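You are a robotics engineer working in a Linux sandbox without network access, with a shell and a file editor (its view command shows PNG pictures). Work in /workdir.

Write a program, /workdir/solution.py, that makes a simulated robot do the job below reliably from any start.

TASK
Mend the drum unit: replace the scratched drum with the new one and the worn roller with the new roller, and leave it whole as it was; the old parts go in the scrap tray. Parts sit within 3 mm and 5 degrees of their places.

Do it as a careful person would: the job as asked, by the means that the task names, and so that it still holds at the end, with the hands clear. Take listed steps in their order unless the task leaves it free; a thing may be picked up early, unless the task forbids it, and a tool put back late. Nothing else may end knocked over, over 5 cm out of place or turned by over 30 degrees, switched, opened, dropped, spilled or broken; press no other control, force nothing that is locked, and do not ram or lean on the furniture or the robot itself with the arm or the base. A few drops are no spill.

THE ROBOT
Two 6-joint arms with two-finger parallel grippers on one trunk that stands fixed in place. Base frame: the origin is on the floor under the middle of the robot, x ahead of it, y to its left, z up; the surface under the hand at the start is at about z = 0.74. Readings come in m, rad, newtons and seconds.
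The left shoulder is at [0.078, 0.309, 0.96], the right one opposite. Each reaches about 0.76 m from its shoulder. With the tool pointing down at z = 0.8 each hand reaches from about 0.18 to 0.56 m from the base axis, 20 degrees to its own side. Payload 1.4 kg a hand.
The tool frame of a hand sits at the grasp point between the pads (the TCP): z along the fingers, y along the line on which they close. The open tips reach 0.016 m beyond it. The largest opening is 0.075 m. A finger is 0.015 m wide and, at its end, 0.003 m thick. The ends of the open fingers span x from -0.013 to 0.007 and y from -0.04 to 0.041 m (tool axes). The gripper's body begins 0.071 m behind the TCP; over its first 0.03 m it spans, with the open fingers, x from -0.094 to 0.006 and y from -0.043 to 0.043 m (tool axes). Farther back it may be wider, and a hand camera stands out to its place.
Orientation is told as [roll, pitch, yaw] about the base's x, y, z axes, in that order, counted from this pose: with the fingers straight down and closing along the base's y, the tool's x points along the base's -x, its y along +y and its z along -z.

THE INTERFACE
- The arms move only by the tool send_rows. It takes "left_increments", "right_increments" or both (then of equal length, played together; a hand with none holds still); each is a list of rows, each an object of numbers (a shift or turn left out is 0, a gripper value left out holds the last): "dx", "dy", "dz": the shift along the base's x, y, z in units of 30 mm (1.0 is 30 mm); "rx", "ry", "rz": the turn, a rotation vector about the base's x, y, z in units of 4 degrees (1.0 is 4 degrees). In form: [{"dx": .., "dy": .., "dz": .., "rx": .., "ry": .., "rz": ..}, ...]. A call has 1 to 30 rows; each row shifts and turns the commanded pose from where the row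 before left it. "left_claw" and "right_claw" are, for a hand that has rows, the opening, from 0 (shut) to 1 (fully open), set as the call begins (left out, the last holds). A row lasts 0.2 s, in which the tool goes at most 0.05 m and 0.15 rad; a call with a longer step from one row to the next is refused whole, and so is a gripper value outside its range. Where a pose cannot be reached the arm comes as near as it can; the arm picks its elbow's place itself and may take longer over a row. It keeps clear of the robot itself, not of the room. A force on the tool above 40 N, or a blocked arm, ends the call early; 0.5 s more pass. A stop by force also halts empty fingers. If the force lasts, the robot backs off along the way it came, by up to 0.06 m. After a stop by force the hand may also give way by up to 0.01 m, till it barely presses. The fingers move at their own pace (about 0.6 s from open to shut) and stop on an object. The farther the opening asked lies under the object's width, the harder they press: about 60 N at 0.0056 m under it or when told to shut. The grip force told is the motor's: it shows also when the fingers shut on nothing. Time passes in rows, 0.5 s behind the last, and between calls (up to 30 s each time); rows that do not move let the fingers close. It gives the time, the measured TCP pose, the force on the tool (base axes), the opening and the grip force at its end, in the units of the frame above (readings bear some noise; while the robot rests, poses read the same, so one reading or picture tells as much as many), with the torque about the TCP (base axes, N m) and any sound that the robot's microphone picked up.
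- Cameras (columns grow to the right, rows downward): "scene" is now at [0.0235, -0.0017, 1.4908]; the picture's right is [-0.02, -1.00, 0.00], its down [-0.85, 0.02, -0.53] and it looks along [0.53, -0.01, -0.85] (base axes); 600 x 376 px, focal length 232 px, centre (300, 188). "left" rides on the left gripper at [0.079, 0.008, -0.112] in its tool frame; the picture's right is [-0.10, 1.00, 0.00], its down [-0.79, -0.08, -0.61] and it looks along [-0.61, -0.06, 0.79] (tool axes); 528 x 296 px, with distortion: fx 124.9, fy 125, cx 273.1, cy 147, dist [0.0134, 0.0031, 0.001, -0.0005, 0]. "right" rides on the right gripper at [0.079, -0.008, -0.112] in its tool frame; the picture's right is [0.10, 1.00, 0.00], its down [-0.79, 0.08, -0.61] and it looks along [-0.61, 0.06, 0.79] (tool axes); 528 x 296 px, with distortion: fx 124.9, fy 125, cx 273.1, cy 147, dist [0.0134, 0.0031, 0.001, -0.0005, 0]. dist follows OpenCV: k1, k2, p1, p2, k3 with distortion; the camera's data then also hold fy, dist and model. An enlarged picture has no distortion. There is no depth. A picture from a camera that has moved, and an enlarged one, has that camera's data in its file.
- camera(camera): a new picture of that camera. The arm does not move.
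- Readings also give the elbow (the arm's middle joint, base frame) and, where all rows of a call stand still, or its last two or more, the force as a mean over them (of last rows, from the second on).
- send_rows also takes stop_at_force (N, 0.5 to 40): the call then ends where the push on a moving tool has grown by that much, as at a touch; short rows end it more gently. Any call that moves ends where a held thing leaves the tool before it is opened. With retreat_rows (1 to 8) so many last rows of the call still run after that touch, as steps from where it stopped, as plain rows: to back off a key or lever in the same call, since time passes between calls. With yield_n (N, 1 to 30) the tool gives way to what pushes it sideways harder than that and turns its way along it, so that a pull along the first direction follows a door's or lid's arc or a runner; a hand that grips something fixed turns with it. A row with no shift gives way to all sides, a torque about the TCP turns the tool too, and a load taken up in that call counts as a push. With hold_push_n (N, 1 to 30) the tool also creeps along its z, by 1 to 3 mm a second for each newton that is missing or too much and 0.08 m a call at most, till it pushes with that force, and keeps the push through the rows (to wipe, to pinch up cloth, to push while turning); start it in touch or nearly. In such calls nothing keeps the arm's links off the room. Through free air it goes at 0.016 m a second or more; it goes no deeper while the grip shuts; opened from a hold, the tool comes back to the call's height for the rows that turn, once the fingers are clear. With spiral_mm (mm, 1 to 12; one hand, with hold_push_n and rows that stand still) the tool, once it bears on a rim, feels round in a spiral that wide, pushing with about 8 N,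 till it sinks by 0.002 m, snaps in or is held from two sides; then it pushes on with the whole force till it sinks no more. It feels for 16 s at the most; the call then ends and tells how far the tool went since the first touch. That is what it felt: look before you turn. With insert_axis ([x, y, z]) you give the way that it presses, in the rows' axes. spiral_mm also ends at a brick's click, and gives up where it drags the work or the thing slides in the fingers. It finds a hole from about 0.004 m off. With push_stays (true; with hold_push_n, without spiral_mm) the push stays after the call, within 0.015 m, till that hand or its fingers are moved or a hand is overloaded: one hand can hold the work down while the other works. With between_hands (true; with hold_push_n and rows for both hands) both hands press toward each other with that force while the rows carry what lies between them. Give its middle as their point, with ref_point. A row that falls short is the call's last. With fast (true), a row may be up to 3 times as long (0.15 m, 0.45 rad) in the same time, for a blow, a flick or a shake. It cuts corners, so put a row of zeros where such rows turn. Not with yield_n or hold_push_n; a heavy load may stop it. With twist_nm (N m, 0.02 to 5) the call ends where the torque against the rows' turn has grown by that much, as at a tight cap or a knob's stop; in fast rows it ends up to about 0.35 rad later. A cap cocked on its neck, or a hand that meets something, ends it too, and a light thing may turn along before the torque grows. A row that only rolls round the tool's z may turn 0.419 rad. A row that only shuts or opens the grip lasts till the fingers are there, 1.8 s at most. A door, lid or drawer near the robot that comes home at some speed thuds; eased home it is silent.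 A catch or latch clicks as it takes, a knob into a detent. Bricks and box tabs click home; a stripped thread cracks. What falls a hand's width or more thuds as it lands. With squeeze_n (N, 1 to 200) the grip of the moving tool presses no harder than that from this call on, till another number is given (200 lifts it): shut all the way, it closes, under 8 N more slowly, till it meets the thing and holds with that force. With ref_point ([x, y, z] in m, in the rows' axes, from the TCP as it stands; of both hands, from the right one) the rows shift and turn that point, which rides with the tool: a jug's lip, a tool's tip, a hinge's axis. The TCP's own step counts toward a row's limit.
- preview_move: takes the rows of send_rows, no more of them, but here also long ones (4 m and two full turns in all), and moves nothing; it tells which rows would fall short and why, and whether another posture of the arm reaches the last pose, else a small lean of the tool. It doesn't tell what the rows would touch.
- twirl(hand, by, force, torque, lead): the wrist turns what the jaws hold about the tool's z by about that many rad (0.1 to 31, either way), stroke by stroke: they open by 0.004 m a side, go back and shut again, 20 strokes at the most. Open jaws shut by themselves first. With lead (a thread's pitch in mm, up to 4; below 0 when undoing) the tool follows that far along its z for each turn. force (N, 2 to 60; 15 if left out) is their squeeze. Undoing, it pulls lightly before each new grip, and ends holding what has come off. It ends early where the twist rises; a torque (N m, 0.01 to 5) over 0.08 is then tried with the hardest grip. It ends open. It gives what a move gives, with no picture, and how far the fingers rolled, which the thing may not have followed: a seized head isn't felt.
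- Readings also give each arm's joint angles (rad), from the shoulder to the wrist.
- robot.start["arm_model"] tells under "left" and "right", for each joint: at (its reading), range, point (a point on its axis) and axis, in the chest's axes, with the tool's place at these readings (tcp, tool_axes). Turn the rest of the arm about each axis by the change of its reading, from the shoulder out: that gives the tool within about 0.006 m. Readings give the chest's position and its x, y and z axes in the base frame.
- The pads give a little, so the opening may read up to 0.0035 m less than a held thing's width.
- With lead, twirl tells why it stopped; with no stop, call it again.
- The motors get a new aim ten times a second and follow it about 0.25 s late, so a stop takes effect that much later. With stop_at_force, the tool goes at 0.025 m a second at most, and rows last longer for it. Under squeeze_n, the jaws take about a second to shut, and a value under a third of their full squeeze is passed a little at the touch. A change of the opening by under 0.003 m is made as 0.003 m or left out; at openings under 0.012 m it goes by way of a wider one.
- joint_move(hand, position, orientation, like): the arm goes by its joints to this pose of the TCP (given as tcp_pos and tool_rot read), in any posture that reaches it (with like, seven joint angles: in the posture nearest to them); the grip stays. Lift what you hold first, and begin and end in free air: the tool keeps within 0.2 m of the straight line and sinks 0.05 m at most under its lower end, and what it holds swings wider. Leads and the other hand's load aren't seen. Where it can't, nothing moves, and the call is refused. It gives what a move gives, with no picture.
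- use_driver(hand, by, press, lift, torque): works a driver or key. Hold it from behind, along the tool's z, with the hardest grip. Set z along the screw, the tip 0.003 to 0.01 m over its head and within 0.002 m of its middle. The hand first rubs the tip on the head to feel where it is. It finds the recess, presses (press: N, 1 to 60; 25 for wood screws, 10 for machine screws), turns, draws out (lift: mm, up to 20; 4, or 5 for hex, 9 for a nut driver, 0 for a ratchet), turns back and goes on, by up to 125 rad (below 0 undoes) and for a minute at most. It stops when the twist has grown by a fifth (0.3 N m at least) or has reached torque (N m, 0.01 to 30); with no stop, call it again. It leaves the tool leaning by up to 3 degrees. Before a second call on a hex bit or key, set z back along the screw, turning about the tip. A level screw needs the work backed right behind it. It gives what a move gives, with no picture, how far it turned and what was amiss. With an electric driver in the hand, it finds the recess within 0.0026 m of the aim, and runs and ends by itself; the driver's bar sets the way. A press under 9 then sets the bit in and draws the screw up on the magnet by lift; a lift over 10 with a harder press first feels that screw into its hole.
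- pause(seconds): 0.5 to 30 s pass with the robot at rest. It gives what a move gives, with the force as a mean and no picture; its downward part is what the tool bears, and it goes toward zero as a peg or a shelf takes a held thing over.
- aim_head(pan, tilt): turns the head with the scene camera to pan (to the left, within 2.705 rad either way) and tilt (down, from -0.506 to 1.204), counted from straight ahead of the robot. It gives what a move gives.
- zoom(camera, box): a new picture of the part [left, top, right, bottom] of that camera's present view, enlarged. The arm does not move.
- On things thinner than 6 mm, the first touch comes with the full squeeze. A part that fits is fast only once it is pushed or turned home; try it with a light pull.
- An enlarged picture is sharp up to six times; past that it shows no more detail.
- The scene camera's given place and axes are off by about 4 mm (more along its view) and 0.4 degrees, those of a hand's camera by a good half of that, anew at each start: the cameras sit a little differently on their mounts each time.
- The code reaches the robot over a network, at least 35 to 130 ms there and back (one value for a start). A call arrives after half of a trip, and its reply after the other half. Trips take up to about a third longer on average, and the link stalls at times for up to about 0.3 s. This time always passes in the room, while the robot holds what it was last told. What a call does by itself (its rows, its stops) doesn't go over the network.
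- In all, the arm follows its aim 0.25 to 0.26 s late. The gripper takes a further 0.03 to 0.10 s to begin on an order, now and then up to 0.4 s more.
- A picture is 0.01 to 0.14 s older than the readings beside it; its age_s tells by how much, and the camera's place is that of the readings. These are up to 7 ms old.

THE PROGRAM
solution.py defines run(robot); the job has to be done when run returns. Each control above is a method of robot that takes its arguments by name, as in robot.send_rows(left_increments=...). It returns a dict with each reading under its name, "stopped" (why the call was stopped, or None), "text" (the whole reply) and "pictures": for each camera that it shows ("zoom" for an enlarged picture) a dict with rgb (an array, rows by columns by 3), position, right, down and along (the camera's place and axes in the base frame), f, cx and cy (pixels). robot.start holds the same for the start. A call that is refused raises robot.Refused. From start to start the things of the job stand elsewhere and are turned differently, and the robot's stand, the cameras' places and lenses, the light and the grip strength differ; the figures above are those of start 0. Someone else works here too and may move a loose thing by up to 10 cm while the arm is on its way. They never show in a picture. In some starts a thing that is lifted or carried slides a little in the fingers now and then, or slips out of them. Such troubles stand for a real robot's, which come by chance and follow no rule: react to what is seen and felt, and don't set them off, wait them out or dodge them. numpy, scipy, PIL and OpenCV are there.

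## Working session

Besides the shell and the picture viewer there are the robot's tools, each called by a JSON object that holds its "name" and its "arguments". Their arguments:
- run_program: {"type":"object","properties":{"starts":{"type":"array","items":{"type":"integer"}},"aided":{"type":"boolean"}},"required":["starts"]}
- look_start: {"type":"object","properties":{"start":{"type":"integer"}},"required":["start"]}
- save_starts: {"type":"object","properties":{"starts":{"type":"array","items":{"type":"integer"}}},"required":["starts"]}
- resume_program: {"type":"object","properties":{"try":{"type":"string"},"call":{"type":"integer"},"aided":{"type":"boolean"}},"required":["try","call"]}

Start 0 reads:
clock: 0.0
left_tcp_pos: [0.2778, 0.4363, 0.9634]
left_tool_rot: [0.01, -0.001, 0.003]
left_wrist_force: [0.0, 0.4, 1.4]
left_torque: [-0.02, 0.01, -0.02]
left_finger_gap: 0.075
left_finger_force: 0.1
left_joint angles: [-0.476, 0.086, 0.0, 1.803, 1.25, 1.58, -0.473]
left_elbow: [0.0981, 0.319, 1.2229]
right_tcp_pos: [0.3254, -0.2233, 0.9941]
right_tool_rot: [0.004, 0.0, 0.004]
right_wrist_force: [-0.1, 0.8, 0.4]
right_torque: [0.0, 0.02, -0.02]
right_finger_gap: 0.075
right_finger_force: 0.1
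right_joint angles: [0.241, 0.178, 0.0, 1.576, 1.388, 1.567, 0.239]
right_elbow: [0.1251, -0.284, 1.22]
chest position: [0.0002, -0.0002, 0.9601]
chest axes: [[1.0, 0.0, 0.0], [0.0, 1.0, 0.0], [0.0, 0.0, 1.0]]
head pan, tilt: [-0.024, 1.014]
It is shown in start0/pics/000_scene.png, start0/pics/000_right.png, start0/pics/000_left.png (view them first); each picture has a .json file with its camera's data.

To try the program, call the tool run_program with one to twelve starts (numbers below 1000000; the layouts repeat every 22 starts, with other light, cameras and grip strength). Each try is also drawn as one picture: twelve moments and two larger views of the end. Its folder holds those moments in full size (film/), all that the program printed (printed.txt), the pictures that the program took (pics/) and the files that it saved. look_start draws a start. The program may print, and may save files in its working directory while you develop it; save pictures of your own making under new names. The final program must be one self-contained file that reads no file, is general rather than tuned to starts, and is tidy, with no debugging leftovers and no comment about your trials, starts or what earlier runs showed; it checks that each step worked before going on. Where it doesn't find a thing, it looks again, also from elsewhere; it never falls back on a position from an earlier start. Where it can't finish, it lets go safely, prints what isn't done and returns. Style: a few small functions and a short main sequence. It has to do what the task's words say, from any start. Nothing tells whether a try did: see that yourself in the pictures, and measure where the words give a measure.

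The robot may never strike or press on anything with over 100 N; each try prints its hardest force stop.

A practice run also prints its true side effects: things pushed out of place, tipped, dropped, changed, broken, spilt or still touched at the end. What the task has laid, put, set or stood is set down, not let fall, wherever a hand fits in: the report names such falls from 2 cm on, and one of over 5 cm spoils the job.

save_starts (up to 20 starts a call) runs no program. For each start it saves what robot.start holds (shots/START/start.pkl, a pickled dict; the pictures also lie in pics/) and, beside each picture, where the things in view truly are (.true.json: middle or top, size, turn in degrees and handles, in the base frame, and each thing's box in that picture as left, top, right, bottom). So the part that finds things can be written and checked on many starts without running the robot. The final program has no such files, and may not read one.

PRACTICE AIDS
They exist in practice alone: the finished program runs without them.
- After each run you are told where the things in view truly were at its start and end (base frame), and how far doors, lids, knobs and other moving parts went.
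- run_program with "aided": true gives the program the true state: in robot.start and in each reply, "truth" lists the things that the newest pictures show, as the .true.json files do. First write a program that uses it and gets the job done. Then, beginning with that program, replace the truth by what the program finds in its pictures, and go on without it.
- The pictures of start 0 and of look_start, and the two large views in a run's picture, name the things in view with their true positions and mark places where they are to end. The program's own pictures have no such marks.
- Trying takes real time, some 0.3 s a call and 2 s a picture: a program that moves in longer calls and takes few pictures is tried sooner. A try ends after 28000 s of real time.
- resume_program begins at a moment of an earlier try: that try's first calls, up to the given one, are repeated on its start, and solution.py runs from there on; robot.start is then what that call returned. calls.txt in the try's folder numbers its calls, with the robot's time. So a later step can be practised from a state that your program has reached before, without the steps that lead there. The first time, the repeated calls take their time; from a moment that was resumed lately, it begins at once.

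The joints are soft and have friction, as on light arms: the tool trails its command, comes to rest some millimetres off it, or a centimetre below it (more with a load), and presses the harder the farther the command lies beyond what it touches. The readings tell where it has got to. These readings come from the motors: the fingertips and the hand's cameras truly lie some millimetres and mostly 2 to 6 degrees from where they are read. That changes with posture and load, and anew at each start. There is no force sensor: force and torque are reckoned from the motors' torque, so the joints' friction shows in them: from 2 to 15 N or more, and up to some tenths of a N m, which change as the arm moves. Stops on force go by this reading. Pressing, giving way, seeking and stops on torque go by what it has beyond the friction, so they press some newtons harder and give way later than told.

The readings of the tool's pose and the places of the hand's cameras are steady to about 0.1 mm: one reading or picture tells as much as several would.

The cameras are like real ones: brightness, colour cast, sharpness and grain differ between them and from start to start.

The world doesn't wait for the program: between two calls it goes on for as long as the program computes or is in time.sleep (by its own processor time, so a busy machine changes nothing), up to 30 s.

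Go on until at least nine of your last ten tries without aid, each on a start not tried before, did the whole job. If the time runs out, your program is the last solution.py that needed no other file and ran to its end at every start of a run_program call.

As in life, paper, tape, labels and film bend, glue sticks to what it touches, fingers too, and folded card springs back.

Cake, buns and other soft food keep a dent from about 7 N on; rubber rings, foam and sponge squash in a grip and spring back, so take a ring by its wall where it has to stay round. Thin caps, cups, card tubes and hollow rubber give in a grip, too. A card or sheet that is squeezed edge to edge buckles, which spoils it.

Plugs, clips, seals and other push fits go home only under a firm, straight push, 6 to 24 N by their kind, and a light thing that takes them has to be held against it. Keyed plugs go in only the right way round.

```bash
cd /workdir; ls -laR . | head -50; for f in start0/pics/*.json; do echo $f; cat $f; echo; done; nproc; free -g; python3 -V; pip list 2>/dev/null
```

```text
.:
total 16
drwxr-xr-x  4 agent agent 4096 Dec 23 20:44 .
drwxr-xr-x 22 root  root  4096 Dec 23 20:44 ..
drwxr-xr-x  2 agent agent 4096 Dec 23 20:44 pics
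drwxr-xr-x  3 agent agent 4096 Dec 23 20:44 start0

./pics:
total 8
drwxr-xr-x 2 agent agent 4096 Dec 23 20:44 .
drwxr-xr-x 4 agent agent 4096 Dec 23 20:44 ..

./start0:
total 12
drwxr-xr-x 3 agent agent 4096 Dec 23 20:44 .
drwxr-xr-x 4 agent agent 4096 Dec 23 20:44 ..
drwxr-xr-x 2 agent agent 4096 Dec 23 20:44 pics

./start0/pics:
total 876
drwxr-xr-x 2 agent agent   4096 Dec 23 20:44 .
drwxr-xr-x 3 agent agent   4096 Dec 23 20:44 ..
-rw-r--r-- 1 agent agent    275 Jan  1  1970 000_left.json
-rw-r--r-- 1 agent agent 247084 Jan  1  1970 000_left.png
-rw-r--r-- 1 agent agent    276 Jan  1  1970 000_right.json
-rw-r--r-- 1 agent agent 255426 Jan  1  1970 000_right.png
-rw-r--r-- 1 agent agent    199 Jan  1  1970 000_scene.json
-rw-r--r-- 1 agent agent 368581 Jan  1  1970 000_scene.png
start0/pics/000_left.json
{"position": [0.1985, 0.4438, 1.0751], "right": [0.0941, 0.9955, 0.0114], "down": [0.785, -0.0813, 0.6141], "along": [0.6123, -0.0489, -0.7891], "f": 124.9, "cx": 273.1, "cy": 147.0, "fy": 125.0, "dist": [0.0134, 0.0031, 0.001, -0.0005, 0], "model": "radial", "age_s": 0.041}
start0/pics/000_right.json
{"position": [0.2455, -0.2318, 1.1054], "right": [-0.0994, 0.9951, 0.0045], "down": [0.7861, 0.0758, 0.6134], "along": [0.6101, 0.0645, -0.7897], "f": 124.9, "cx": 273.1, "cy": 147.0, "fy": 125.0, "dist": [0.0134, 0.0031, 0.001, -0.0005, 0], "model": "radial", "age_s": 0.046}
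start0/pics/000_scene.json
{"position": [0.0235, -0.0017, 1.4908], "right": [-0.024, -0.9997, 0.0], "down": [-0.8487, 0.0203, -0.5286], "along": [0.5284, -0.0127, -0.8489], "f": 231.5, "cx": 300.0, "cy": 188.0, "age_s": 0.039}
2
               total        used        free      shared  buff/cache   available
Mem:               3           0           3           0           0           3
Swap:              0           0           0
Python 3.13.15
```

View /workdir/start0/pics/000_scene.png

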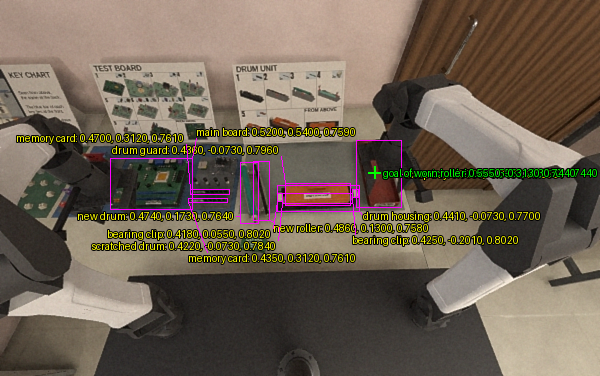

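View /workdir/start0/pics/000_right.png

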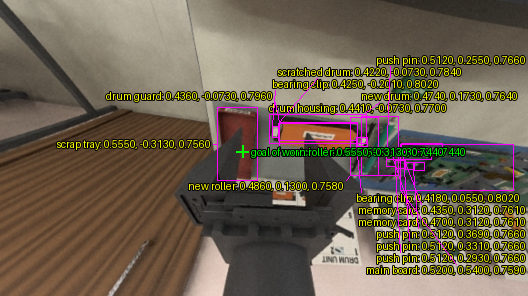

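View /workdir/start0/pics/000_left.png

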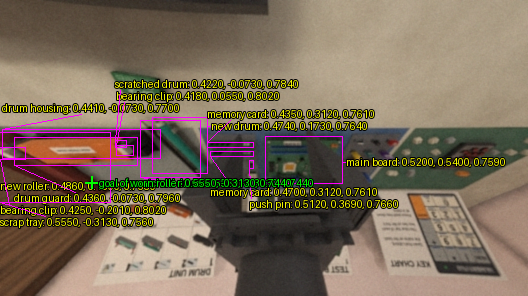

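{"name": "save_starts", "arguments": {"starts": [0,1,2,3,4,5,6,7,8,9,10,11,12,13,14,15,16,17,18,19]}}

```text
shots/0: start.pkl, pics/000_scene.true.json, pics/000_right.true.json, pics/000_left.true.json
shots/1: start.pkl, pics/000_scene.true.json, pics/000_right.true.json, pics/000_left.true.json
shots/2: start.pkl, pics/000_scene.true.json, pics/000_right.true.json, pics/000_left.true.json
shots/3: start.pkl, pics/000_scene.true.json, pics/000_right.true.json, pics/000_left.true.json
shots/4: start.pkl, pics/000_scene.true.json, pics/000_right.true.json, pics/000_left.true.json
shots/5: start.pkl, pics/000_scene.true.json, pics/000_right.true.json, pics/000_left.true.json
shots/6: start.pkl, pics/000_scene.true.json, pics/000_right.true.json, pics/000_left.true.json
shots/7: start.pkl, pics/000_scene.true.json, pics/000_right.true.json, pics/000_left.true.json
shots/8: start.pkl, pics/000_scene.true.json, pics/000_right.true.json, pics/000_left.true.json
shots/9: start.pkl, pics/000_scene.true.json, pics/000_right.true.json, pics/000_left.true.json
shots/10: start.pkl, pics/000_scene.true.json, pics/000_right.true.json, pics/000_left.true.json
shots/11: start.pkl, pics/000_scene.true.json, pics/000_right.true.json, pics/000_left.true.json
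shots/12: start.pkl, pics/000_scene.true.json, pics/000_right.true.json, pics/000_left.true.json
shots/13: start.pkl, pics/000_scene.true.json, pics/000_right.true.json, pics/000_left.true.json
shots/14: start.pkl, pics/000_scene.true.json, pics/000_right.true.json, pics/000_left.true.json
shots/15: start.pkl, pics/000_scene.true.json, pics/000_right.true.json, pics/000_left.true.json
shots/16: start.pkl, pics/000_scene.true.json, pics/000_right.true.json, pics/000_left.true.json
shots/17: start.pkl, pics/000_scene.true.json, pics/000_right.true.json, pics/000_left.true.json
shots/18: start.pkl, pics/000_scene.true.json, pics/000_right.true.json, pics/000_left.true.json
shots/19: start.pkl, pics/000_scene.true.json, pics/000_right.true.json, pics/000_left.true.json
```

{"name": "save_starts", "arguments": {"starts": [20,21,22,23,24,25]}}

```text
shots/20: start.pkl, pics/000_scene.true.json, pics/000_right.true.json, pics/000_left.true.json
shots/21: start.pkl, pics/000_scene.true.json, pics/000_right.true.json, pics/000_left.true.json
shots/22: start.pkl, pics/000_scene.true.json, pics/000_right.true.json, pics/000_left.true.json
shots/23: start.pkl, pics/000_scene.true.json, pics/000_right.true.json, pics/000_left.true.json
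shots/24: start.pkl, pics/000_scene.true.json, pics/000_right.true.json, pics/000_left.true.json
shots/25: start.pkl, pics/000_scene.true.json, pics/000_right.true.json, pics/000_left.true.json
```

```bash
cd /workdir; ls -R shots | head -30; cat shots/0/pics/*scene*.true.json; python3 -c "
import numpy, scipy, PIL, cv2; print(numpy.__version__, scipy.__version__, PIL.__version__, cv2.__version__)
import pickle; d=pickle.load(open('shots/0/start.pkl','rb'))
for k,v in d.items():
    if k!='pictures': print(k, v)
"; python3 -c "import matplotlib"; python3 -c "import mujoco"; python3 -c "import torch"; python3 -c "import numba"; which gcc
```

```text
shots:
0
1
10
11
12
13
14
15
16
17
18
19
2
20
21
22
23
24
25
3
4
5
6
7
8
9

shots/0:
pics
{"time_s": 0.0, "things": [{"name": "drum housing", "centre": [0.441, -0.073, 0.77], "size": [0.278, 0.078, 0.06], "yaw": -88.0, "tilt": 0, "foot_top_z": [0.74, 0.8], "box": [277, 185, 359, 211]}, {"name": "new roller", "centre": [0.486, 0.13, 0.758], "size": [0.267, 0.012, 0.012], "yaw": 15.0, "tilt": 0, "foot_top_z": [0.752, 0.764], "box": [253, 161, 269, 220]}, {"name": "new drum", "centre": [0.474, 0.173, 0.764], "size": [0.267, 0.024, 0.024], "yaw": 15.0, "tilt": 0, "foot_top_z": [0.752, 0.776], "box": [240, 162, 258, 223]}, {"name": "drum guard", "centre": [0.436, -0.073, 0.796], "size": [0.216, 0.063, 0.041], "yaw": -88.0, "tilt": 0, "foot_top_z": [0.775, 0.817], "box": [285, 183, 350, 205]}, {"name": "bearing clip", "centre": [0.418, 0.055, 0.802], "size": [0.014, 0.024, 0.025], "yaw": -88.0, "tilt": 0, "foot_top_z": [0.789, 0.814], "box": [277, 193, 282, 201]}, {"name": "bearing clip", "centre": [0.425, -0.201, 0.802], "size": [0.014, 0.024, 0.025], "yaw": -88.0, "tilt": 0, "foot_top_z": [0.789, 0.814], "box": [352, 189, 358, 197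]}, {"name": "scratched drum", "centre": [0.422, -0.073, 0.784], "size": [0.267, 0.024, 0.024], "yaw": -88.0, "tilt": 0, "foot_top_z": [0.772, 0.796], "box": [282, 193, 352, 203]}, {"name": "scrap", "top": [0.555, -0.313, 0.744], "size": [0.104, 0.294], "yaw": -90.0}, {"name": "memory card", "centre": [0.435, 0.312, 0.761], "size": [0.133, 0.004, 0.031], "yaw": -90.0, "tilt": 0, "foot_top_z": [0.746, 0.777], "box": [188, 198, 227, 202]}, {"name": "memory card", "centre": [0.47, 0.312, 0.761], "size": [0.133, 0.004, 0.031], "yaw": -90.0, "tilt": 0, "foot_top_z": [0.746, 0.777], "box": [190, 189, 229, 194]}, {"name": "push pin", "centre": [0.512, 0.369, 0.766], "size": [0.013, 0.013, 0.042], "yaw": 90.0, "tilt": 0, "foot_top_z": [0.745, 0.787]}, {"name": "push pin", "centre": [0.512, 0.331, 0.766], "size": [0.013, 0.013, 0.042], "yaw": 90.0, "tilt": 0, "foot_top_z": [0.745, 0.787]}, {"name": "push pin", "centre": [0.512, 0.293, 0.766], "size": [0.013, 0.013, 0.042], "yaw": 90.0, "tilt": 0, "foot_top_z": [0.745, 0.787]}, {"name": "main board", "centre": [0.52, 0.54, 0.759], "size": [0.244, 0.206, 0.038], "yaw": -90.0, "tilt": 0, "foot_top_z": [0.74, 0.778], "box": [110, 158, 192, 209]}, {"name": "scrap tray", "centre": [0.555, -0.313, 0.756], "size": [0.11, 0.3, 0.032], "yaw": -90.0, "tilt": 0, "foot_top_z": [0.74, 0.772], "box": [356, 140, 401, 207]}, {"name": "push pin", "centre": [0.512, 0.255, 0.766], "size": [0.013, 0.013, 0.042], "yaw": 90.0, "tilt": 0, "foot_top_z": [0.745, 0.787]}]}2.3.5 1.16.1 12.3.0 4.12.0
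stopped None
text clock: 0.0
left_tcp_pos: [0.2778, 0.4363, 0.9634]
left_tool_rot: [0.01, -0.001, 0.003]
left_wrist_force: [0.0, 0.4, 1.4]
left_torque: [-0.02, 0.01, -0.02]
left_finger_gap: 0.075
left_finger_force: 0.1
left_joint angles: [-0.476, 0.086, 0.0, 1.803, 1.25, 1.58, -0.473]
left_elbow: [0.0981, 0.319, 1.2229]
right_tcp_pos: [0.3254, -0.2233, 0.9941]
right_tool_rot: [0.004, 0.0, 0.004]
right_wrist_force: [-0.1, 0.8, 0.4]
right_torque: [0.0, 0.02, -0.02]
right_finger_gap: 0.075
right_finger_force: 0.1
right_joint angles: [0.241, 0.178, 0.0, 1.576, 1.388, 1.567, 0.239]
right_elbow: [0.1251, -0.284, 1.22]
chest position: [0.0002, -0.0002, 0.9601]
chest axes: [[1.0, 0.0, 0.0], [0.0, 1.0, 0.0], [0.0, 0.0, 1.0]]
head pan, tilt: [-0.024, 1.014]
clock 0.0
left_tcp_pos [0.2778, 0.4363, 0.9634]
left_tool_rot [0.01, -0.001, 0.003]
left_wrist_force [0.0, 0.4, 1.4]
left_torque [-0.02, 0.01, -0.02]
left_finger_gap 0.075
left_finger_force 0.1
left_joint angles [-0.476, 0.086, 0.0, 1.803, 1.25, 1.58, -0.473]
left_elbow [0.0981, 0.319, 1.2229]
right_tcp_pos [0.3254, -0.2233, 0.9941]
right_tool_rot [0.004, 0.0, 0.004]
right_wrist_force [-0.1, 0.8, 0.4]
right_torque [0.0, 0.02, -0.02]
right_finger_gap 0.075
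right_finger_force 0.1
right_joint angles [0.241, 0.178, 0.0, 1.576, 1.388, 1.567, 0.239]
right_elbow [0.1251, -0.284, 1.22]
chest position [0.0002, -0.0002, 0.9601]
chest axes [[1.0, 0.0, 0.0], [0.0, 1.0, 0.0], [0.0, 0.0, 1.0]]
head pan, tilt [-0.024, 1.014]
arm_model {'left': {'at': [-0.47665, 0.08465, 0.0, 1.80223, 1.24878, 1.57882, -0.47264], 'range': [[-2.58309, 3.01942], [-1.53589, 2.05949], [0.0, 0.0], [0.03491, 3.05433], [-1.53589, 1.53589], [0.03491, 3.10669], [-2.05949, 2.05949]], 'point': [[0.06, 0.3, -0.0409], [0.0778, 0.3092, 0.0], [0.0778, 0.3092, 0.0], [0.0976, 0.3194, 0.2631], [0.3211, 0.4348, 0.2439], [0.3566, 0.4531, 0.1701], [0.3215, 0.4354, 0.1346]], 'axis': [[0.0, 0.0, -1.0], [-0.4588, 0.8885, 0.0], [0.0, 0.0, 0.0], [-0.4588, 0.8885, 0.0], [-0.4588, 0.8885, 0.0], [0.8885, 0.4588, 0.0058], [-0.0014, -0.0098, 1.0]], 'slides': [False, False, False, False, False, False, False], 'tcp': [0.2777, 0.4365, 0.0035], 'tool_axes': [[-1.0, -0.0041, -0.0015], [-0.0041, 0.9999, 0.0098], [0.0014, 0.0098, -1.0]]}, 'right': {'at': [0.24173, 0.1782, 0.0, 1.57568, 1.38754, 1.56748, 0.23911], 'range': [[-2.58309, 3.01942], [-1.53589, 2.05949], [0.0, 0.0], [0.03491, 3.05433], [-1.53589, 1.53589], [0.03491, 3.10669], [-2.05949, 2.05949]], 'point': [[0.06, -0.3, -0.0409], [0.0794, -0.2952, 0.0], [0.0794, -0.2952, 0.0], [0.1248, -0.284, 0.2598], [0.3693, -0.2237, 0.2742], [0.4077, -0.2143, 0.2002], [0.3693, -0.2236, 0.1649]], 'axis': [[0.0, 0.0, 1.0], [-0.2393, 0.9709, 0.0], [0.0, 0.0, 0.0], [-0.2393, 0.9709, 0.0], [-0.2393, 0.9709, 0.0], [-0.9709, -0.2393, -0.0003], [-0.0006, 0.0034, -1.0]], 'slides': [False, False, False, False, False, False, False], 'tcp': [0.3253, -0.2233, 0.034], 'tool_axes': [[-1.0, -0.0026, 0.0005], [-0.0026, 1.0, 0.0034], [-0.0006, 0.0034, -1.0]]}}Traceback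 (most recent call last):
  File "<string>", line 1, in <module>
    import matplotlib
ModuleNotFoundError: No module named 'matplotlib'
Traceback (most recent call last):
  File "<string>", line 1, in <module>
    import torch
ModuleNotFoundError: No module named 'torch'
Traceback (most recent call last):
  File "<string>", line 1, in <module>
    import numba
ModuleNotFoundError: No module named 'numba'
which: no gcc in (/usr/local/sbin:/usr/local/bin:/usr/sbin:/usr/bin:/sbin:/bin)
```

```bash
cd /workdir; ls -R shots/0; python3 -c "
import json
for s in range(26):
    seen={}
    for c in ['scene','left','right']:
        d=json.load(open(f'shots/{s}/pics/000_{c}.true.json'))
        for t in d['things']:
            seen[(t['name'],tuple(t.get('centre',t.get('top'))))]=t
    print('---',s)
    for (n,c),t in sorted(seen.items()):
        if n in('push pin','memory card'): continue
        print('  ',n,c,t['size'],t.get('yaw'))
" | head -400
```

```text
shots/0:
pics
start.pkl

shots/0/pics:
000_left.json
000_left.png
000_left.true.json
000_right.json
000_right.png
000_right.true.json
000_scene.json
000_scene.png
000_scene.true.json
--- 0
   bearing clip (0.418, 0.055, 0.802) [0.014, 0.024, 0.025] -88.0
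   bearing clip (0.425, -0.201, 0.802) [0.014, 0.024, 0.025] -88.0
   drum guard (0.436, -0.073, 0.796) [0.216, 0.063, 0.041] -88.0
   drum housing (0.441, -0.073, 0.77) [0.278, 0.078, 0.06] -88.0
   main board (0.52, 0.54, 0.759) [0.244, 0.206, 0.038] -90.0
   new drum (0.474, 0.173, 0.764) [0.267, 0.024, 0.024] 15.0
   new roller (0.486, 0.13, 0.758) [0.267, 0.012, 0.012] 15.0
   scrap (0.555, -0.313, 0.744) [0.104, 0.294] -90.0
   scrap tray (0.555, -0.313, 0.756) [0.11, 0.3, 0.032] -90.0
   scratched drum (0.422, -0.073, 0.784) [0.267, 0.024, 0.024] -88.0
--- 1
   bearing clip (0.364, 0.237, 0.802) [0.014, 0.024, 0.025] -69.0
   bearing clip (0.456, -0.003, 0.802) [0.014, 0.024, 0.025] -69.0
   drum guard (0.424, 0.122, 0.796) [0.216, 0.063, 0.041] -69.0
   drum housing (0.428, 0.124, 0.77) [0.278, 0.078, 0.06] -69.0
   memory carton (0.275, 0.34, 0.748) [0.082, 0.042, 0.016] -98.0
   new drum (0.53, 0.386, 0.764) [0.267, 0.024, 0.024] -8.0
   new roller (0.524, 0.341, 0.758) [0.267, 0.012, 0.012] -8.0
   roller rest (0.527, 0.366, 0.752) [0.2, 0.076, 0.025] -8.0
   scrap (0.555, -0.113, 0.744) [0.104, 0.294] -90.0
   scrap tray (0.555, -0.113, 0.756) [0.11, 0.3, 0.032] -90.0
   scratched drum (0.41, 0.117, 0.784) [0.267, 0.024, 0.024] -69.0
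--- 2
   bearing clip (0.355, 0.136, 0.802) [0.014, 0.024, 0.025] -72.0
   bearing clip (0.433, -0.108, 0.802) [0.014, 0.024, 0.025] -72.0
   drum guard (0.408, 0.018, 0.796) [0.216, 0.063, 0.041] -72.0
   drum housing (0.412, 0.02, 0.77) [0.278, 0.078, 0.06] -72.0
   memory carton (0.275, 0.24, 0.748) [0.082, 0.042, 0.016] -98.0
   new drum (0.471, 0.287, 0.752) [0.267, 0.024, 0.024] -177.0
   new roller (0.548, 0.215, 0.758) [0.267, 0.012, 0.012] 8.0
   roller rest (0.544, 0.24, 0.752) [0.2, 0.076, 0.025] 8.0
   scrap (0.555, -0.213, 0.744) [0.104, 0.294] -90.0
   scrap tray (0.555, -0.213, 0.756) [0.11, 0.3, 0.032] -90.0
   scratched drum (0.394, 0.014, 0.784) [0.267, 0.024, 0.024] -72.0
--- 3
   bearing clip (0.399, -0.191, 0.802) [0.014, 0.024, 0.025] -98.0
   bearing clip (0.435, 0.062, 0.802) [0.014, 0.024, 0.025] -98.0
   drum guard (0.431, -0.066, 0.796) [0.216, 0.063, 0.041] -98.0
   drum housing (0.435, -0.067, 0.77) [0.278, 0.078, 0.06] -98.0
   memory carton (0.275, 0.14, 0.748) [0.082, 0.042, 0.016] -98.0
   new drum (0.523, 0.186, 0.764) [0.267, 0.024, 0.024] 1.0
   new roller (0.523, 0.141, 0.758) [0.267, 0.012, 0.012] 1.0
   roller rest (0.523, 0.166, 0.752) [0.2, 0.076, 0.025] 1.0
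   scrap (0.555, -0.313, 0.744) [0.104, 0.294] -90.0
   scrap tray (0.555, -0.313, 0.756) [0.11, 0.3, 0.032] -90.0
   scratched drum (0.417, -0.064, 0.784) [0.267, 0.024, 0.024] -98.0
--- 4
   bearing clip (0.4, 0.14, 0.802) [0.014, 0.024, 0.025] -52.0
   bearing clip (0.557, -0.063, 0.802) [0.014, 0.024, 0.025] -52.0
   cooler holder (0.58, 0.462, 0.749) [0.152, 0.24, 0.018] -90.0
   drum guard (0.49, 0.048, 0.796) [0.216, 0.063, 0.041] -52.0
   drum housing (0.494, 0.05, 0.77) [0.278, 0.078, 0.06] -52.0
   memory carton (0.325, 0.29, 0.748) [0.082, 0.042, 0.016] -98.0
   new drum (0.601, 0.317, 0.764) [0.267, 0.024, 0.024] -16.0
   new roller (0.589, 0.274, 0.758) [0.267, 0.012, 0.012] -16.0
   roller rest (0.596, 0.298, 0.752) [0.2, 0.076, 0.025] -16.0
   scrap (0.605, -0.163, 0.744) [0.104, 0.294] -90.0
   scratched drum (0.478, 0.039, 0.784) [0.267, 0.024, 0.024] -52.0
--- 5
   bearing clip (0.433, 0.026, 0.802) [0.014, 0.024, 0.025] -67.0
   bearing clip (0.531, -0.21, 0.802) [0.014, 0.024, 0.025] -67.0
   drum guard (0.495, -0.087, 0.796) [0.216, 0.063, 0.041] -67.0
   drum housing (0.5, -0.085, 0.77) [0.278, 0.078, 0.06] -67.0
   memory carton (0.275, 0.14, 0.748) [0.082, 0.042, 0.016] -98.0
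   new drum (0.543, 0.17, 0.764) [0.267, 0.024, 0.024] -1.0
   new roller (0.542, 0.125, 0.758) [0.267, 0.012, 0.012] -1.0
   roller rest (0.542, 0.15, 0.752) [0.2, 0.076, 0.025] -1.0
   scrap (0.555, -0.313, 0.744) [0.104, 0.294] -90.0
   scrap tray (0.555, -0.313, 0.756) [0.11, 0.3, 0.032] -90.0
   scratched drum (0.482, -0.092, 0.784) [0.267, 0.024, 0.024] -67.0
--- 6
   bearing clip (0.293, -0.086, 0.802) [0.014, 0.024, 0.025] -125.0
   bearing clip (0.438, 0.125, 0.802) [0.014, 0.024, 0.025] -125.0
   drum guard (0.377, 0.011, 0.796) [0.216, 0.063, 0.041] -125.0
   drum housing (0.381, 0.008, 0.77) [0.278, 0.078, 0.06] -125.0
   memory carton (0.275, 0.24, 0.748) [0.082, 0.042, 0.016] -98.0
   new drum (0.551, 0.281, 0.752) [0.267, 0.024, 0.024] -177.0
   new roller (0.528, 0.195, 0.758) [0.267, 0.012, 0.012] -3.0
   roller rest (0.529, 0.22, 0.752) [0.2, 0.076, 0.025] -3.0
   scrap (0.555, -0.213, 0.744) [0.104, 0.294] -90.0
   scrap tray (0.555, -0.213, 0.756) [0.11, 0.3, 0.032] -90.0
   scratched drum (0.365, 0.019, 0.784) [0.267, 0.024, 0.024] -125.0
--- 7
   bearing clip (0.418, 0.088, 0.802) [0.014, 0.024, 0.025] -81.0
   bearing clip (0.46, -0.165, 0.802) [0.014, 0.024, 0.025] -81.0
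   drum guard (0.453, -0.036, 0.796) [0.216, 0.063, 0.041] -81.0
   drum housing (0.458, -0.035, 0.77) [0.278, 0.078, 0.06] -81.0
   memory carton (0.275, 0.19, 0.748) [0.082, 0.042, 0.016] -98.0
   new drum (0.572, 0.209, 0.764) [0.267, 0.024, 0.024] 2.0
   new roller (0.573, 0.165, 0.758) [0.267, 0.012, 0.012] 2.0
   roller rest (0.572, 0.189, 0.752) [0.2, 0.076, 0.025] 2.0
   scrap (0.555, -0.263, 0.744) [0.104, 0.294] -90.0
   scrap tray (0.555, -0.263, 0.756) [0.11, 0.3, 0.032] -90.0
   scratched drum (0.439, -0.038, 0.784) [0.267, 0.024, 0.024] -81.0
--- 8
   bearing clip (0.413, 0.026, 0.802) [0.014, 0.024, 0.025] -60.0
   bearing clip (0.543, -0.195, 0.802) [0.014, 0.024, 0.025] -60.0
   drum guard (0.49, -0.077, 0.796) [0.216, 0.063, 0.041] -60.0
   drum housing (0.494, -0.075, 0.77) [0.278, 0.078, 0.06] -60.0
   main board (0.62, 0.54, 0.759) [0.244, 0.206, 0.038] -90.0
   memory carton (0.375, 0.14, 0.748) [0.082, 0.042, 0.016] -98.0
   new drum (0.606, 0.178, 0.764) [0.267, 0.024, 0.024] -6.0
   new roller (0.601, 0.134, 0.758) [0.267, 0.012, 0.012] -6.0
   scrap (0.655, -0.313, 0.744) [0.104, 0.294] -90.0
   scratched drum (0.478, -0.084, 0.784) [0.267, 0.024, 0.024] -60.0
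--- 9
   bearing clip (0.358, 0.097, 0.802) [0.014, 0.024, 0.025] -78.0
   bearing clip (0.411, -0.153, 0.802) [0.014, 0.024, 0.025] -78.0
   drum guard (0.399, -0.025, 0.796) [0.216, 0.063, 0.041] -78.0
   drum housing (0.403, -0.024, 0.77) [0.278, 0.078, 0.06] -78.0
   memory carton (0.275, 0.19, 0.748) [0.082, 0.042, 0.016] -98.0
   new drum (0.542, 0.234, 0.764) [0.267, 0.024, 0.024] 1.0
   new roller (0.544, 0.189, 0.758) [0.267, 0.012, 0.012] 1.0
   scrap (0.555, -0.263, 0.744) [0.104, 0.294] -90.0
   scrap tray (0.555, -0.263, 0.756) [0.11, 0.3, 0.032] -90.0
   scratched drum (0.385, -0.028, 0.784) [0.267, 0.024, 0.024] -78.0
--- 10
   bearing clip (0.362, 0.113, 0.802) [0.014, 0.024, 0.025] -40.0
   bearing clip (0.557, -0.053, 0.802) [0.014, 0.024, 0.025] -40.0
   drum guard (0.469, 0.041, 0.796) [0.216, 0.063, 0.041] -40.0
   drum housing (0.472, 0.045, 0.77) [0.278, 0.078, 0.06] -40.0
   memory carton (0.275, 0.24, 0.748) [0.082, 0.042, 0.016] -98.0
   new drum (0.55, 0.286, 0.764) [0.267, 0.024, 0.024] -5.0
   new roller (0.546, 0.241, 0.758) [0.267, 0.012, 0.012] -5.0
   roller rest (0.549, 0.266, 0.752) [0.2, 0.076, 0.025] -5.0
   scrap (0.536, -0.173, 0.744) [0.104, 0.294] 79.0
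   scrap tray (0.536, -0.173, 0.756) [0.11, 0.3, 0.032] 79.0
   scratched drum (0.46, 0.03, 0.784) [0.267, 0.024, 0.024] -40.0
--- 11
   bearing clip (0.285, 0.073, 0.802) [0.014, 0.024, 0.025] -141.0
   bearing clip (0.485, 0.233, 0.802) [0.014, 0.024, 0.025] -141.0
   drum guard (0.394, 0.142, 0.796) [0.216, 0.063, 0.041] -141.0
   drum housing (0.397, 0.139, 0.77) [0.278, 0.078, 0.06] -141.0
   memory carton (0.275, 0.34, 0.748) [0.082, 0.042, 0.016] -98.0
   new drum (0.499, 0.342, 0.764) [0.267, 0.024, 0.024] 5.0
   new roller (0.503, 0.297, 0.758) [0.267, 0.012, 0.012] 5.0
   roller rest (0.501, 0.322, 0.752) [0.2, 0.076, 0.025] 5.0
   scrap (0.555, -0.113, 0.744) [0.104, 0.294] -90.0
   scrap tray (0.555, -0.113, 0.756) [0.11, 0.3, 0.032] -90.0
   scratched drum (0.385, 0.153, 0.784) [0.267, 0.024, 0.024] -141.0
--- 12
   bearing clip (0.332, 0.029, 0.802) [0.014, 0.024, 0.025] -27.0
   bearing clip (0.561, -0.085, 0.802) [0.014, 0.024, 0.025] -27.0
   drum guard (0.453, -0.015, 0.796) [0.216, 0.063, 0.041] -27.0
   drum housing (0.455, -0.011, 0.77) [0.278, 0.078, 0.06] -27.0
   memory carton (0.275, 0.24, 0.748) [0.082, 0.042, 0.016] -98.0
   new drum (0.527, 0.266, 0.764) [0.267, 0.024, 0.024] -19.0
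   new roller (0.513, 0.223, 0.758) [0.267, 0.012, 0.012] -19.0
   roller rest (0.521, 0.247, 0.752) [0.2, 0.076, 0.025] -19.0
   scrap (0.555, -0.213, 0.744) [0.104, 0.294] -90.0
   scrap tray (0.555, -0.213, 0.756) [0.11, 0.3, 0.032] -90.0
   scratched drum (0.447, -0.028, 0.784) [0.267, 0.024, 0.024] -27.0
--- 13
   bearing clip (0.34, -0.084, 0.802) [0.014, 0.024, 0.025] -117.0
   bearing clip (0.455, 0.144, 0.802) [0.014, 0.024, 0.025] -117.0
   drum guard (0.411, 0.023, 0.796) [0.216, 0.063, 0.041] -117.0
   drum housing (0.415, 0.021, 0.77) [0.278, 0.078, 0.06] -117.0
   memory carton (0.275, 0.24, 0.748) [0.082, 0.042, 0.016] -98.0
   new drum (0.546, 0.017, 0.752) [0.267, 0.024, 0.024] -88.0
   new roller (0.48, 0.238, 0.758) [0.267, 0.012, 0.012] 4.0
   roller rest (0.478, 0.263, 0.752) [0.2, 0.076, 0.025] 4.0
   scrap (0.555, -0.213, 0.744) [0.104, 0.294] -90.0
   scrap tray (0.555, -0.213, 0.756) [0.11, 0.3, 0.032] -90.0
   scratched drum (0.398, 0.03, 0.784) [0.267, 0.024, 0.024] -117.0
--- 14
   bearing clip (0.382, -0.182, 0.802) [0.014, 0.024, 0.025] -118.0
   bearing clip (0.502, 0.045, 0.802) [0.014, 0.024, 0.025] -118.0
   cooler holder (0.53, 0.312, 0.749) [0.152, 0.24, 0.018] -90.0
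   drum guard (0.455, -0.075, 0.796) [0.216, 0.063, 0.041] -118.0
   drum housing (0.459, -0.077, 0.77) [0.278, 0.078, 0.06] -118.0
   memory carton (0.275, 0.14, 0.748) [0.082, 0.042, 0.016] -98.0
   new drum (0.519, 0.175, 0.757) [0.267, 0.024, 0.024] 167.0
   new roller (0.55, 0.105, 0.758) [0.267, 0.012, 0.012] 0.0
   roller rest (0.55, 0.13, 0.752) [0.2, 0.076, 0.025] 0.0
   scrap (0.555, -0.313, 0.744) [0.104, 0.294] -90.0
   scratched drum (0.442, -0.069, 0.784) [0.267, 0.024, 0.024] -118.0
--- 15
   bearing clip (0.446, 0.151, 0.802) [0.014, 0.024, 0.025] -75.0
   bearing clip (0.512, -0.096, 0.802) [0.014, 0.024, 0.025] -75.0
   drum guard (0.493, 0.031, 0.796) [0.216, 0.063, 0.041] -75.0
   drum housing (0.497, 0.032, 0.77) [0.278, 0.078, 0.06] -75.0
   memory carton (0.375, 0.24, 0.748) [0.082, 0.042, 0.016] -98.0
   new drum (0.581, 0.297, 0.764) [0.267, 0.024, 0.024] 3.0
   new roller (0.584, 0.252, 0.758) [0.267, 0.012, 0.012] 3.0
   scrap (0.655, -0.213, 0.744) [0.104, 0.294] -90.0
   scrap tray (0.655, -0.213, 0.756) [0.11, 0.3, 0.032] -90.0
   scratched drum (0.479, 0.028, 0.784) [0.267, 0.024, 0.024] -75.0
--- 16
   bearing clip (0.449, 0.193, 0.802) [0.014, 0.024, 0.025] -72.0
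   bearing clip (0.529, -0.051, 0.802) [0.014, 0.024, 0.025] -72.0
   cooler holder (0.58, 0.462, 0.749) [0.152, 0.24, 0.018] -90.0
   drum guard (0.503, 0.075, 0.796) [0.216, 0.063, 0.041] -72.0
   drum housing (0.507, 0.077, 0.77) [0.278, 0.078, 0.06] -72.0
   memory carton (0.325, 0.29, 0.748) [0.082, 0.042, 0.016] -98.0
   new drum (0.606, 0.32, 0.764) [0.267, 0.024, 0.024] -15.0
   new roller (0.594, 0.276, 0.758) [0.267, 0.012, 0.012] -15.0
   scrap (0.605, -0.163, 0.744) [0.104, 0.294] -90.0
   scratched drum (0.489, 0.071, 0.784) [0.267, 0.024, 0.024] -72.0
--- 17
   bearing clip (0.276, -0.078, 0.802) [0.014, 0.024, 0.025] -140.0
   bearing clip (0.471, 0.087, 0.802) [0.014, 0.024, 0.025] -140.0
   drum guard (0.383, -0.007, 0.796) [0.216, 0.063, 0.041] -140.0
   drum housing (0.386, -0.01, 0.77) [0.278, 0.078, 0.06] -140.0
   memory carton (0.275, 0.19, 0.748) [0.082, 0.042, 0.016] -98.0
   new drum (0.524, 0.206, 0.764) [0.267, 0.024, 0.024] 12.0
   new roller (0.533, 0.162, 0.758) [0.267, 0.012, 0.012] 12.0
   roller rest (0.528, 0.187, 0.752) [0.2, 0.076, 0.025] 12.0
   scrap (0.555, -0.263, 0.744) [0.104, 0.294] -90.0
   scrap tray (0.555, -0.263, 0.756) [0.11, 0.3, 0.032] -90.0
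   scratched drum (0.374, 0.004, 0.784) [0.267, 0.024, 0.024] -140.0
--- 18
   bearing clip (0.308, 0.097, 0.802) [0.014, 0.024, 0.025] -55.0
   bearing clip (0.456, -0.111, 0.802) [0.014, 0.024, 0.025] -55.0
   drum guard (0.394, 0.001, 0.796) [0.216, 0.063, 0.041] -55.0
   drum housing (0.398, 0.004, 0.77) [0.278, 0.078, 0.06] -55.0
   memory carton (0.275, 0.24, 0.748) [0.082, 0.042, 0.016] -98.0
   new drum (0.492, 0.227, 0.764) [0.267, 0.024, 0.024] -1.0
   new roller (0.49, 0.182, 0.758) [0.267, 0.012, 0.012] -1.0
   roller rest (0.491, 0.207, 0.752) [0.2, 0.076, 0.025] -1.0
   scrap (0.555, -0.213, 0.744) [0.104, 0.294] -90.0
   scrap tray (0.555, -0.213, 0.756) [0.11, 0.3, 0.032] -90.0
   scratched drum (0.382, -0.007, 0.784) [0.267, 0.024, 0.024] -55.0
--- 19
   bearing clip (0.314, -0.059, 0.802) [0.014, 0.024, 0.025] -131.0
   bearing clip (0.482, 0.134, 0.802) [0.014, 0.024, 0.025] -131.0
   cooler holder (0.53, 0.412, 0.749) [0.152, 0.24, 0.018] -90.0
   drum guard (0.409, 0.028, 0.796) [0.216, 0.063, 0.041] -131.0
   drum housing (0.412, 0.025, 0.77) [0.278, 0.078, 0.06] -131.0
   memory carton (0.275, 0.24, 0.748) [0.082, 0.042, 0.016] -98.0
   new drum (0.503, 0.265, 0.764) [0.267, 0.024, 0.024] 4.0
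   new roller (0.506, 0.22, 0.758) [0.267, 0.012, 0.012] 4.0
   roller rest (0.504, 0.245, 0.752) [0.2, 0.076, 0.025] 4.0
   scrap (0.555, -0.213, 0.744) [0.104, 0.294] -90.0
   scratched drum (0.398, 0.037, 0.784) [0.267, 0.024, 0.024] -131.0
--- 20
   bearing clip (0.42, 0.192, 0.802) [0.014, 0.024, 0.025] -82.0
   bearing clip (0.455, -0.061, 0.802) [0.014, 0.024, 0.025] -82.0
   drum guard (0.452, 0.068, 0.796) [0.216, 0.063, 0.041] -82.0
   drum housing (0.457, 0.068, 0.77) [0.278, 0.078, 0.06] -82.0
   memory carton (0.275, 0.29, 0.748) [0.082, 0.042, 0.016] -98.0
   new drum (0.577, 0.332, 0.764) [0.267, 0.024, 0.024] 1.0
   new roller (0.577, 0.287, 0.758) [0.267, 0.012, 0.012] 1.0
   scrap (0.555, -0.163, 0.744) [0.104, 0.294] -90.0
   scrap tray (0.555, -0.163, 0.756) [0.11, 0.3, 0.032] -90.0
   scratched drum (0.438, 0.066, 0.784) [0.267, 0.024, 0.024] -82.0
--- 21
   bearing clip (0.414, 0.122, 0.802) [0.014, 0.024, 0.025] -63.0
   bearing clip (0.528, -0.107, 0.802) [0.014, 0.024, 0.025] -63.0
   drum guard (0.484, 0.014, 0.796) [0.216, 0.063, 0.041] -63.0
   drum housing (0.488, 0.016, 0.77) [0.278, 0.078, 0.06] -63.0
   memory carton (0.275, 0.24, 0.748) [0.082, 0.042, 0.016] -98.0
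   new drum (0.521, 0.277, 0.764) [0.267, 0.024, 0.024] -4.0
   new roller (0.518, 0.232, 0.758) [0.267, 0.012, 0.012] -4.0
   roller rest (0.52, 0.257, 0.752) [0.2, 0.076, 0.025] -4.0
   scrap (0.555, -0.213, 0.744) [0.104, 0.294] -90.0
   scrap tray (0.555, -0.213, 0.756) [0.11, 0.3, 0.032] -90.0
   scratched drum (0.471, 0.008, 0.784) [0.267, 0.024, 0.024] -63.0
--- 22
   bearing clip (0.418, 0.055, 0.802) [0.014, 0.024, 0.025] -88.0
   bearing clip (0.425, -0.201, 0.802) [0.014, 0.024, 0.025] -88.0
   cooler holder (0.53, 0.312, 0.749) [0.152, 0.24, 0.018] -90.0
   drum guard (0.436, -0.073, 0.796) [0.216, 0.063, 0.041] -88.0
   drum housing (0.441, -0.073, 0.77) [0.278, 0.078, 0.06] -88.0
   main board (0.52, 0.54, 0.759) [0.244, 0.206, 0.038] -90.0
   new drum (0.473, 0.173, 0.764) [0.267, 0.024, 0.024] 15.0
   new roller (0.485, 0.13, 0.758) [0.267, 0.012, 0.012] 15.0
   scrap (0.555, -0.313, 0.744) [0.104, 0.294] -90.0
   scratched drum (0.422, -0.073, 0.784) [0.267, 0.024, 0.024] -88.0
--- 23
   bearing clip (0.364, 0.237, 0.802) [0.014, 0.024, 0.025] -69.0
   bearing clip (0.456, -0.003, 0.802) [0.014, 0.024, 0.025] -69.0
   drum guard (0.424, 0.122, 0.796) [0.216, 0.063, 0.041] -69.0
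   drum housing (0.428, 0.124, 0.77) [0.278, 0.078, 0.06] -69.0
   memory carton (0.275, 0.34, 0.748) [0.082, 0.042, 0.016] -98.0
   new drum (0.53, 0.386, 0.764) [0.267, 0.024, 0.024] -8.0
   new roller (0.524, 0.341, 0.758) [0.267, 0.012, 0.012] -8.0
   roller rest (0.527, 0.366, 0.752) [0.2, 0.076, 0.025] -8.0
   scrap (0.555, -0.113, 0.744) [0.104, 0.294] -90.0
   scrap tray (0.555, -0.113, 0.756) [0.11, 0.3, 0.032] -90.0
   scratched drum (0.41, 0.117, 0.784) [0.267, 0.024, 0.024] -69.0
--- 24
   bearing clip (0.355, 0.136, 0.802) [0.014, 0.024, 0.025] -72.0
   bearing clip (0.433, -0.108, 0.802) [0.014, 0.024, 0.025] -72.0
   drum guard (0.408, 0.018, 0.796) [0.216, 0.063, 0.041] -72.0
   drum housing (0.412, 0.019, 0.77) [0.278, 0.078, 0.06] -72.0
   memory carton (0.275, 0.24, 0.748) [0.082, 0.042, 0.016] -98.0
   new drum (0.471, 0.287, 0.752) [0.267, 0.024, 0.024] -177.0
   new roller (0.548, 0.215, 0.758) [0.267, 0.012, 0.012] 8.0
   roller rest (0.544, 0.24, 0.752) [0.2, 0.076, 0.025] 8.0
   scrap (0.555, -0.213, 0.744) [0.104, 0.294] -90.0
   scrap tray (0.555, -0.213, 0.756) [0.11, 0.3, 0.032] -90.0
   scratched drum (0.394, 0.014, 0.784) [0.267, 0.024, 0.024] -72.0
--- 25
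   bearing clip (0.399, -0.191, 0.802) [0.014, 0.024, 0.025] -98.0
   bearing clip (0.434, 0.062, 0.802) [0.014, 0.024, 0.025] -98.0
   drum guard (0.431, -0.066, 0.796) [0.216, 0.063, 0.041] -98.0
   drum housing (0.436, -0.067, 0.77) [0.278, 0.078, 0.06] -98.0
   memory carton (0.275, 0.14, 0.748) [0.082, 0.042, 0.016] -98.0
   new drum (0.523, 0.186, 0.764) [0.267, 0.024, 0.024] 1.0
   new roller (0.523, 0.141, 0.758) [0.267, 0.012, 0.012] 1.0
   roller rest (0.523, 0.166, 0.752) [0.2, 0.076, 0.025] 1.0
   scrap (0.555, -0.313, 0.744) [0.104, 0.294] -90.0
   scrap tray (0.555, -0.313, 0.756) [0.11, 0.3, 0.032] -90.0
   scratched drum (0.417, -0.064, 0.784) [0.267, 0.024, 0.024] -98.0
```

```bash
cd /workdir; mkdir -p v; python3 -c "
import pickle, numpy as np, cv2
ims=[]
for s in range(24):
    d=pickle.load(open(f'shots/{s}/start.pkl','rb'))
    im=d['pictures']['scene']['rgb'].copy()
    cv2.putText(im,str(s),(5,25),0,0.8,(255,255,0),2)
    ims.append(im)
for k in range(2):
    m=np.vstack([np.hstack(ims[k*12+r*3:k*12+r*3+3]) for r in range(4)])
    cv2.imwrite(f'v/m{k}.png',m[...,::-1])
"
```

```text
(no output)
```

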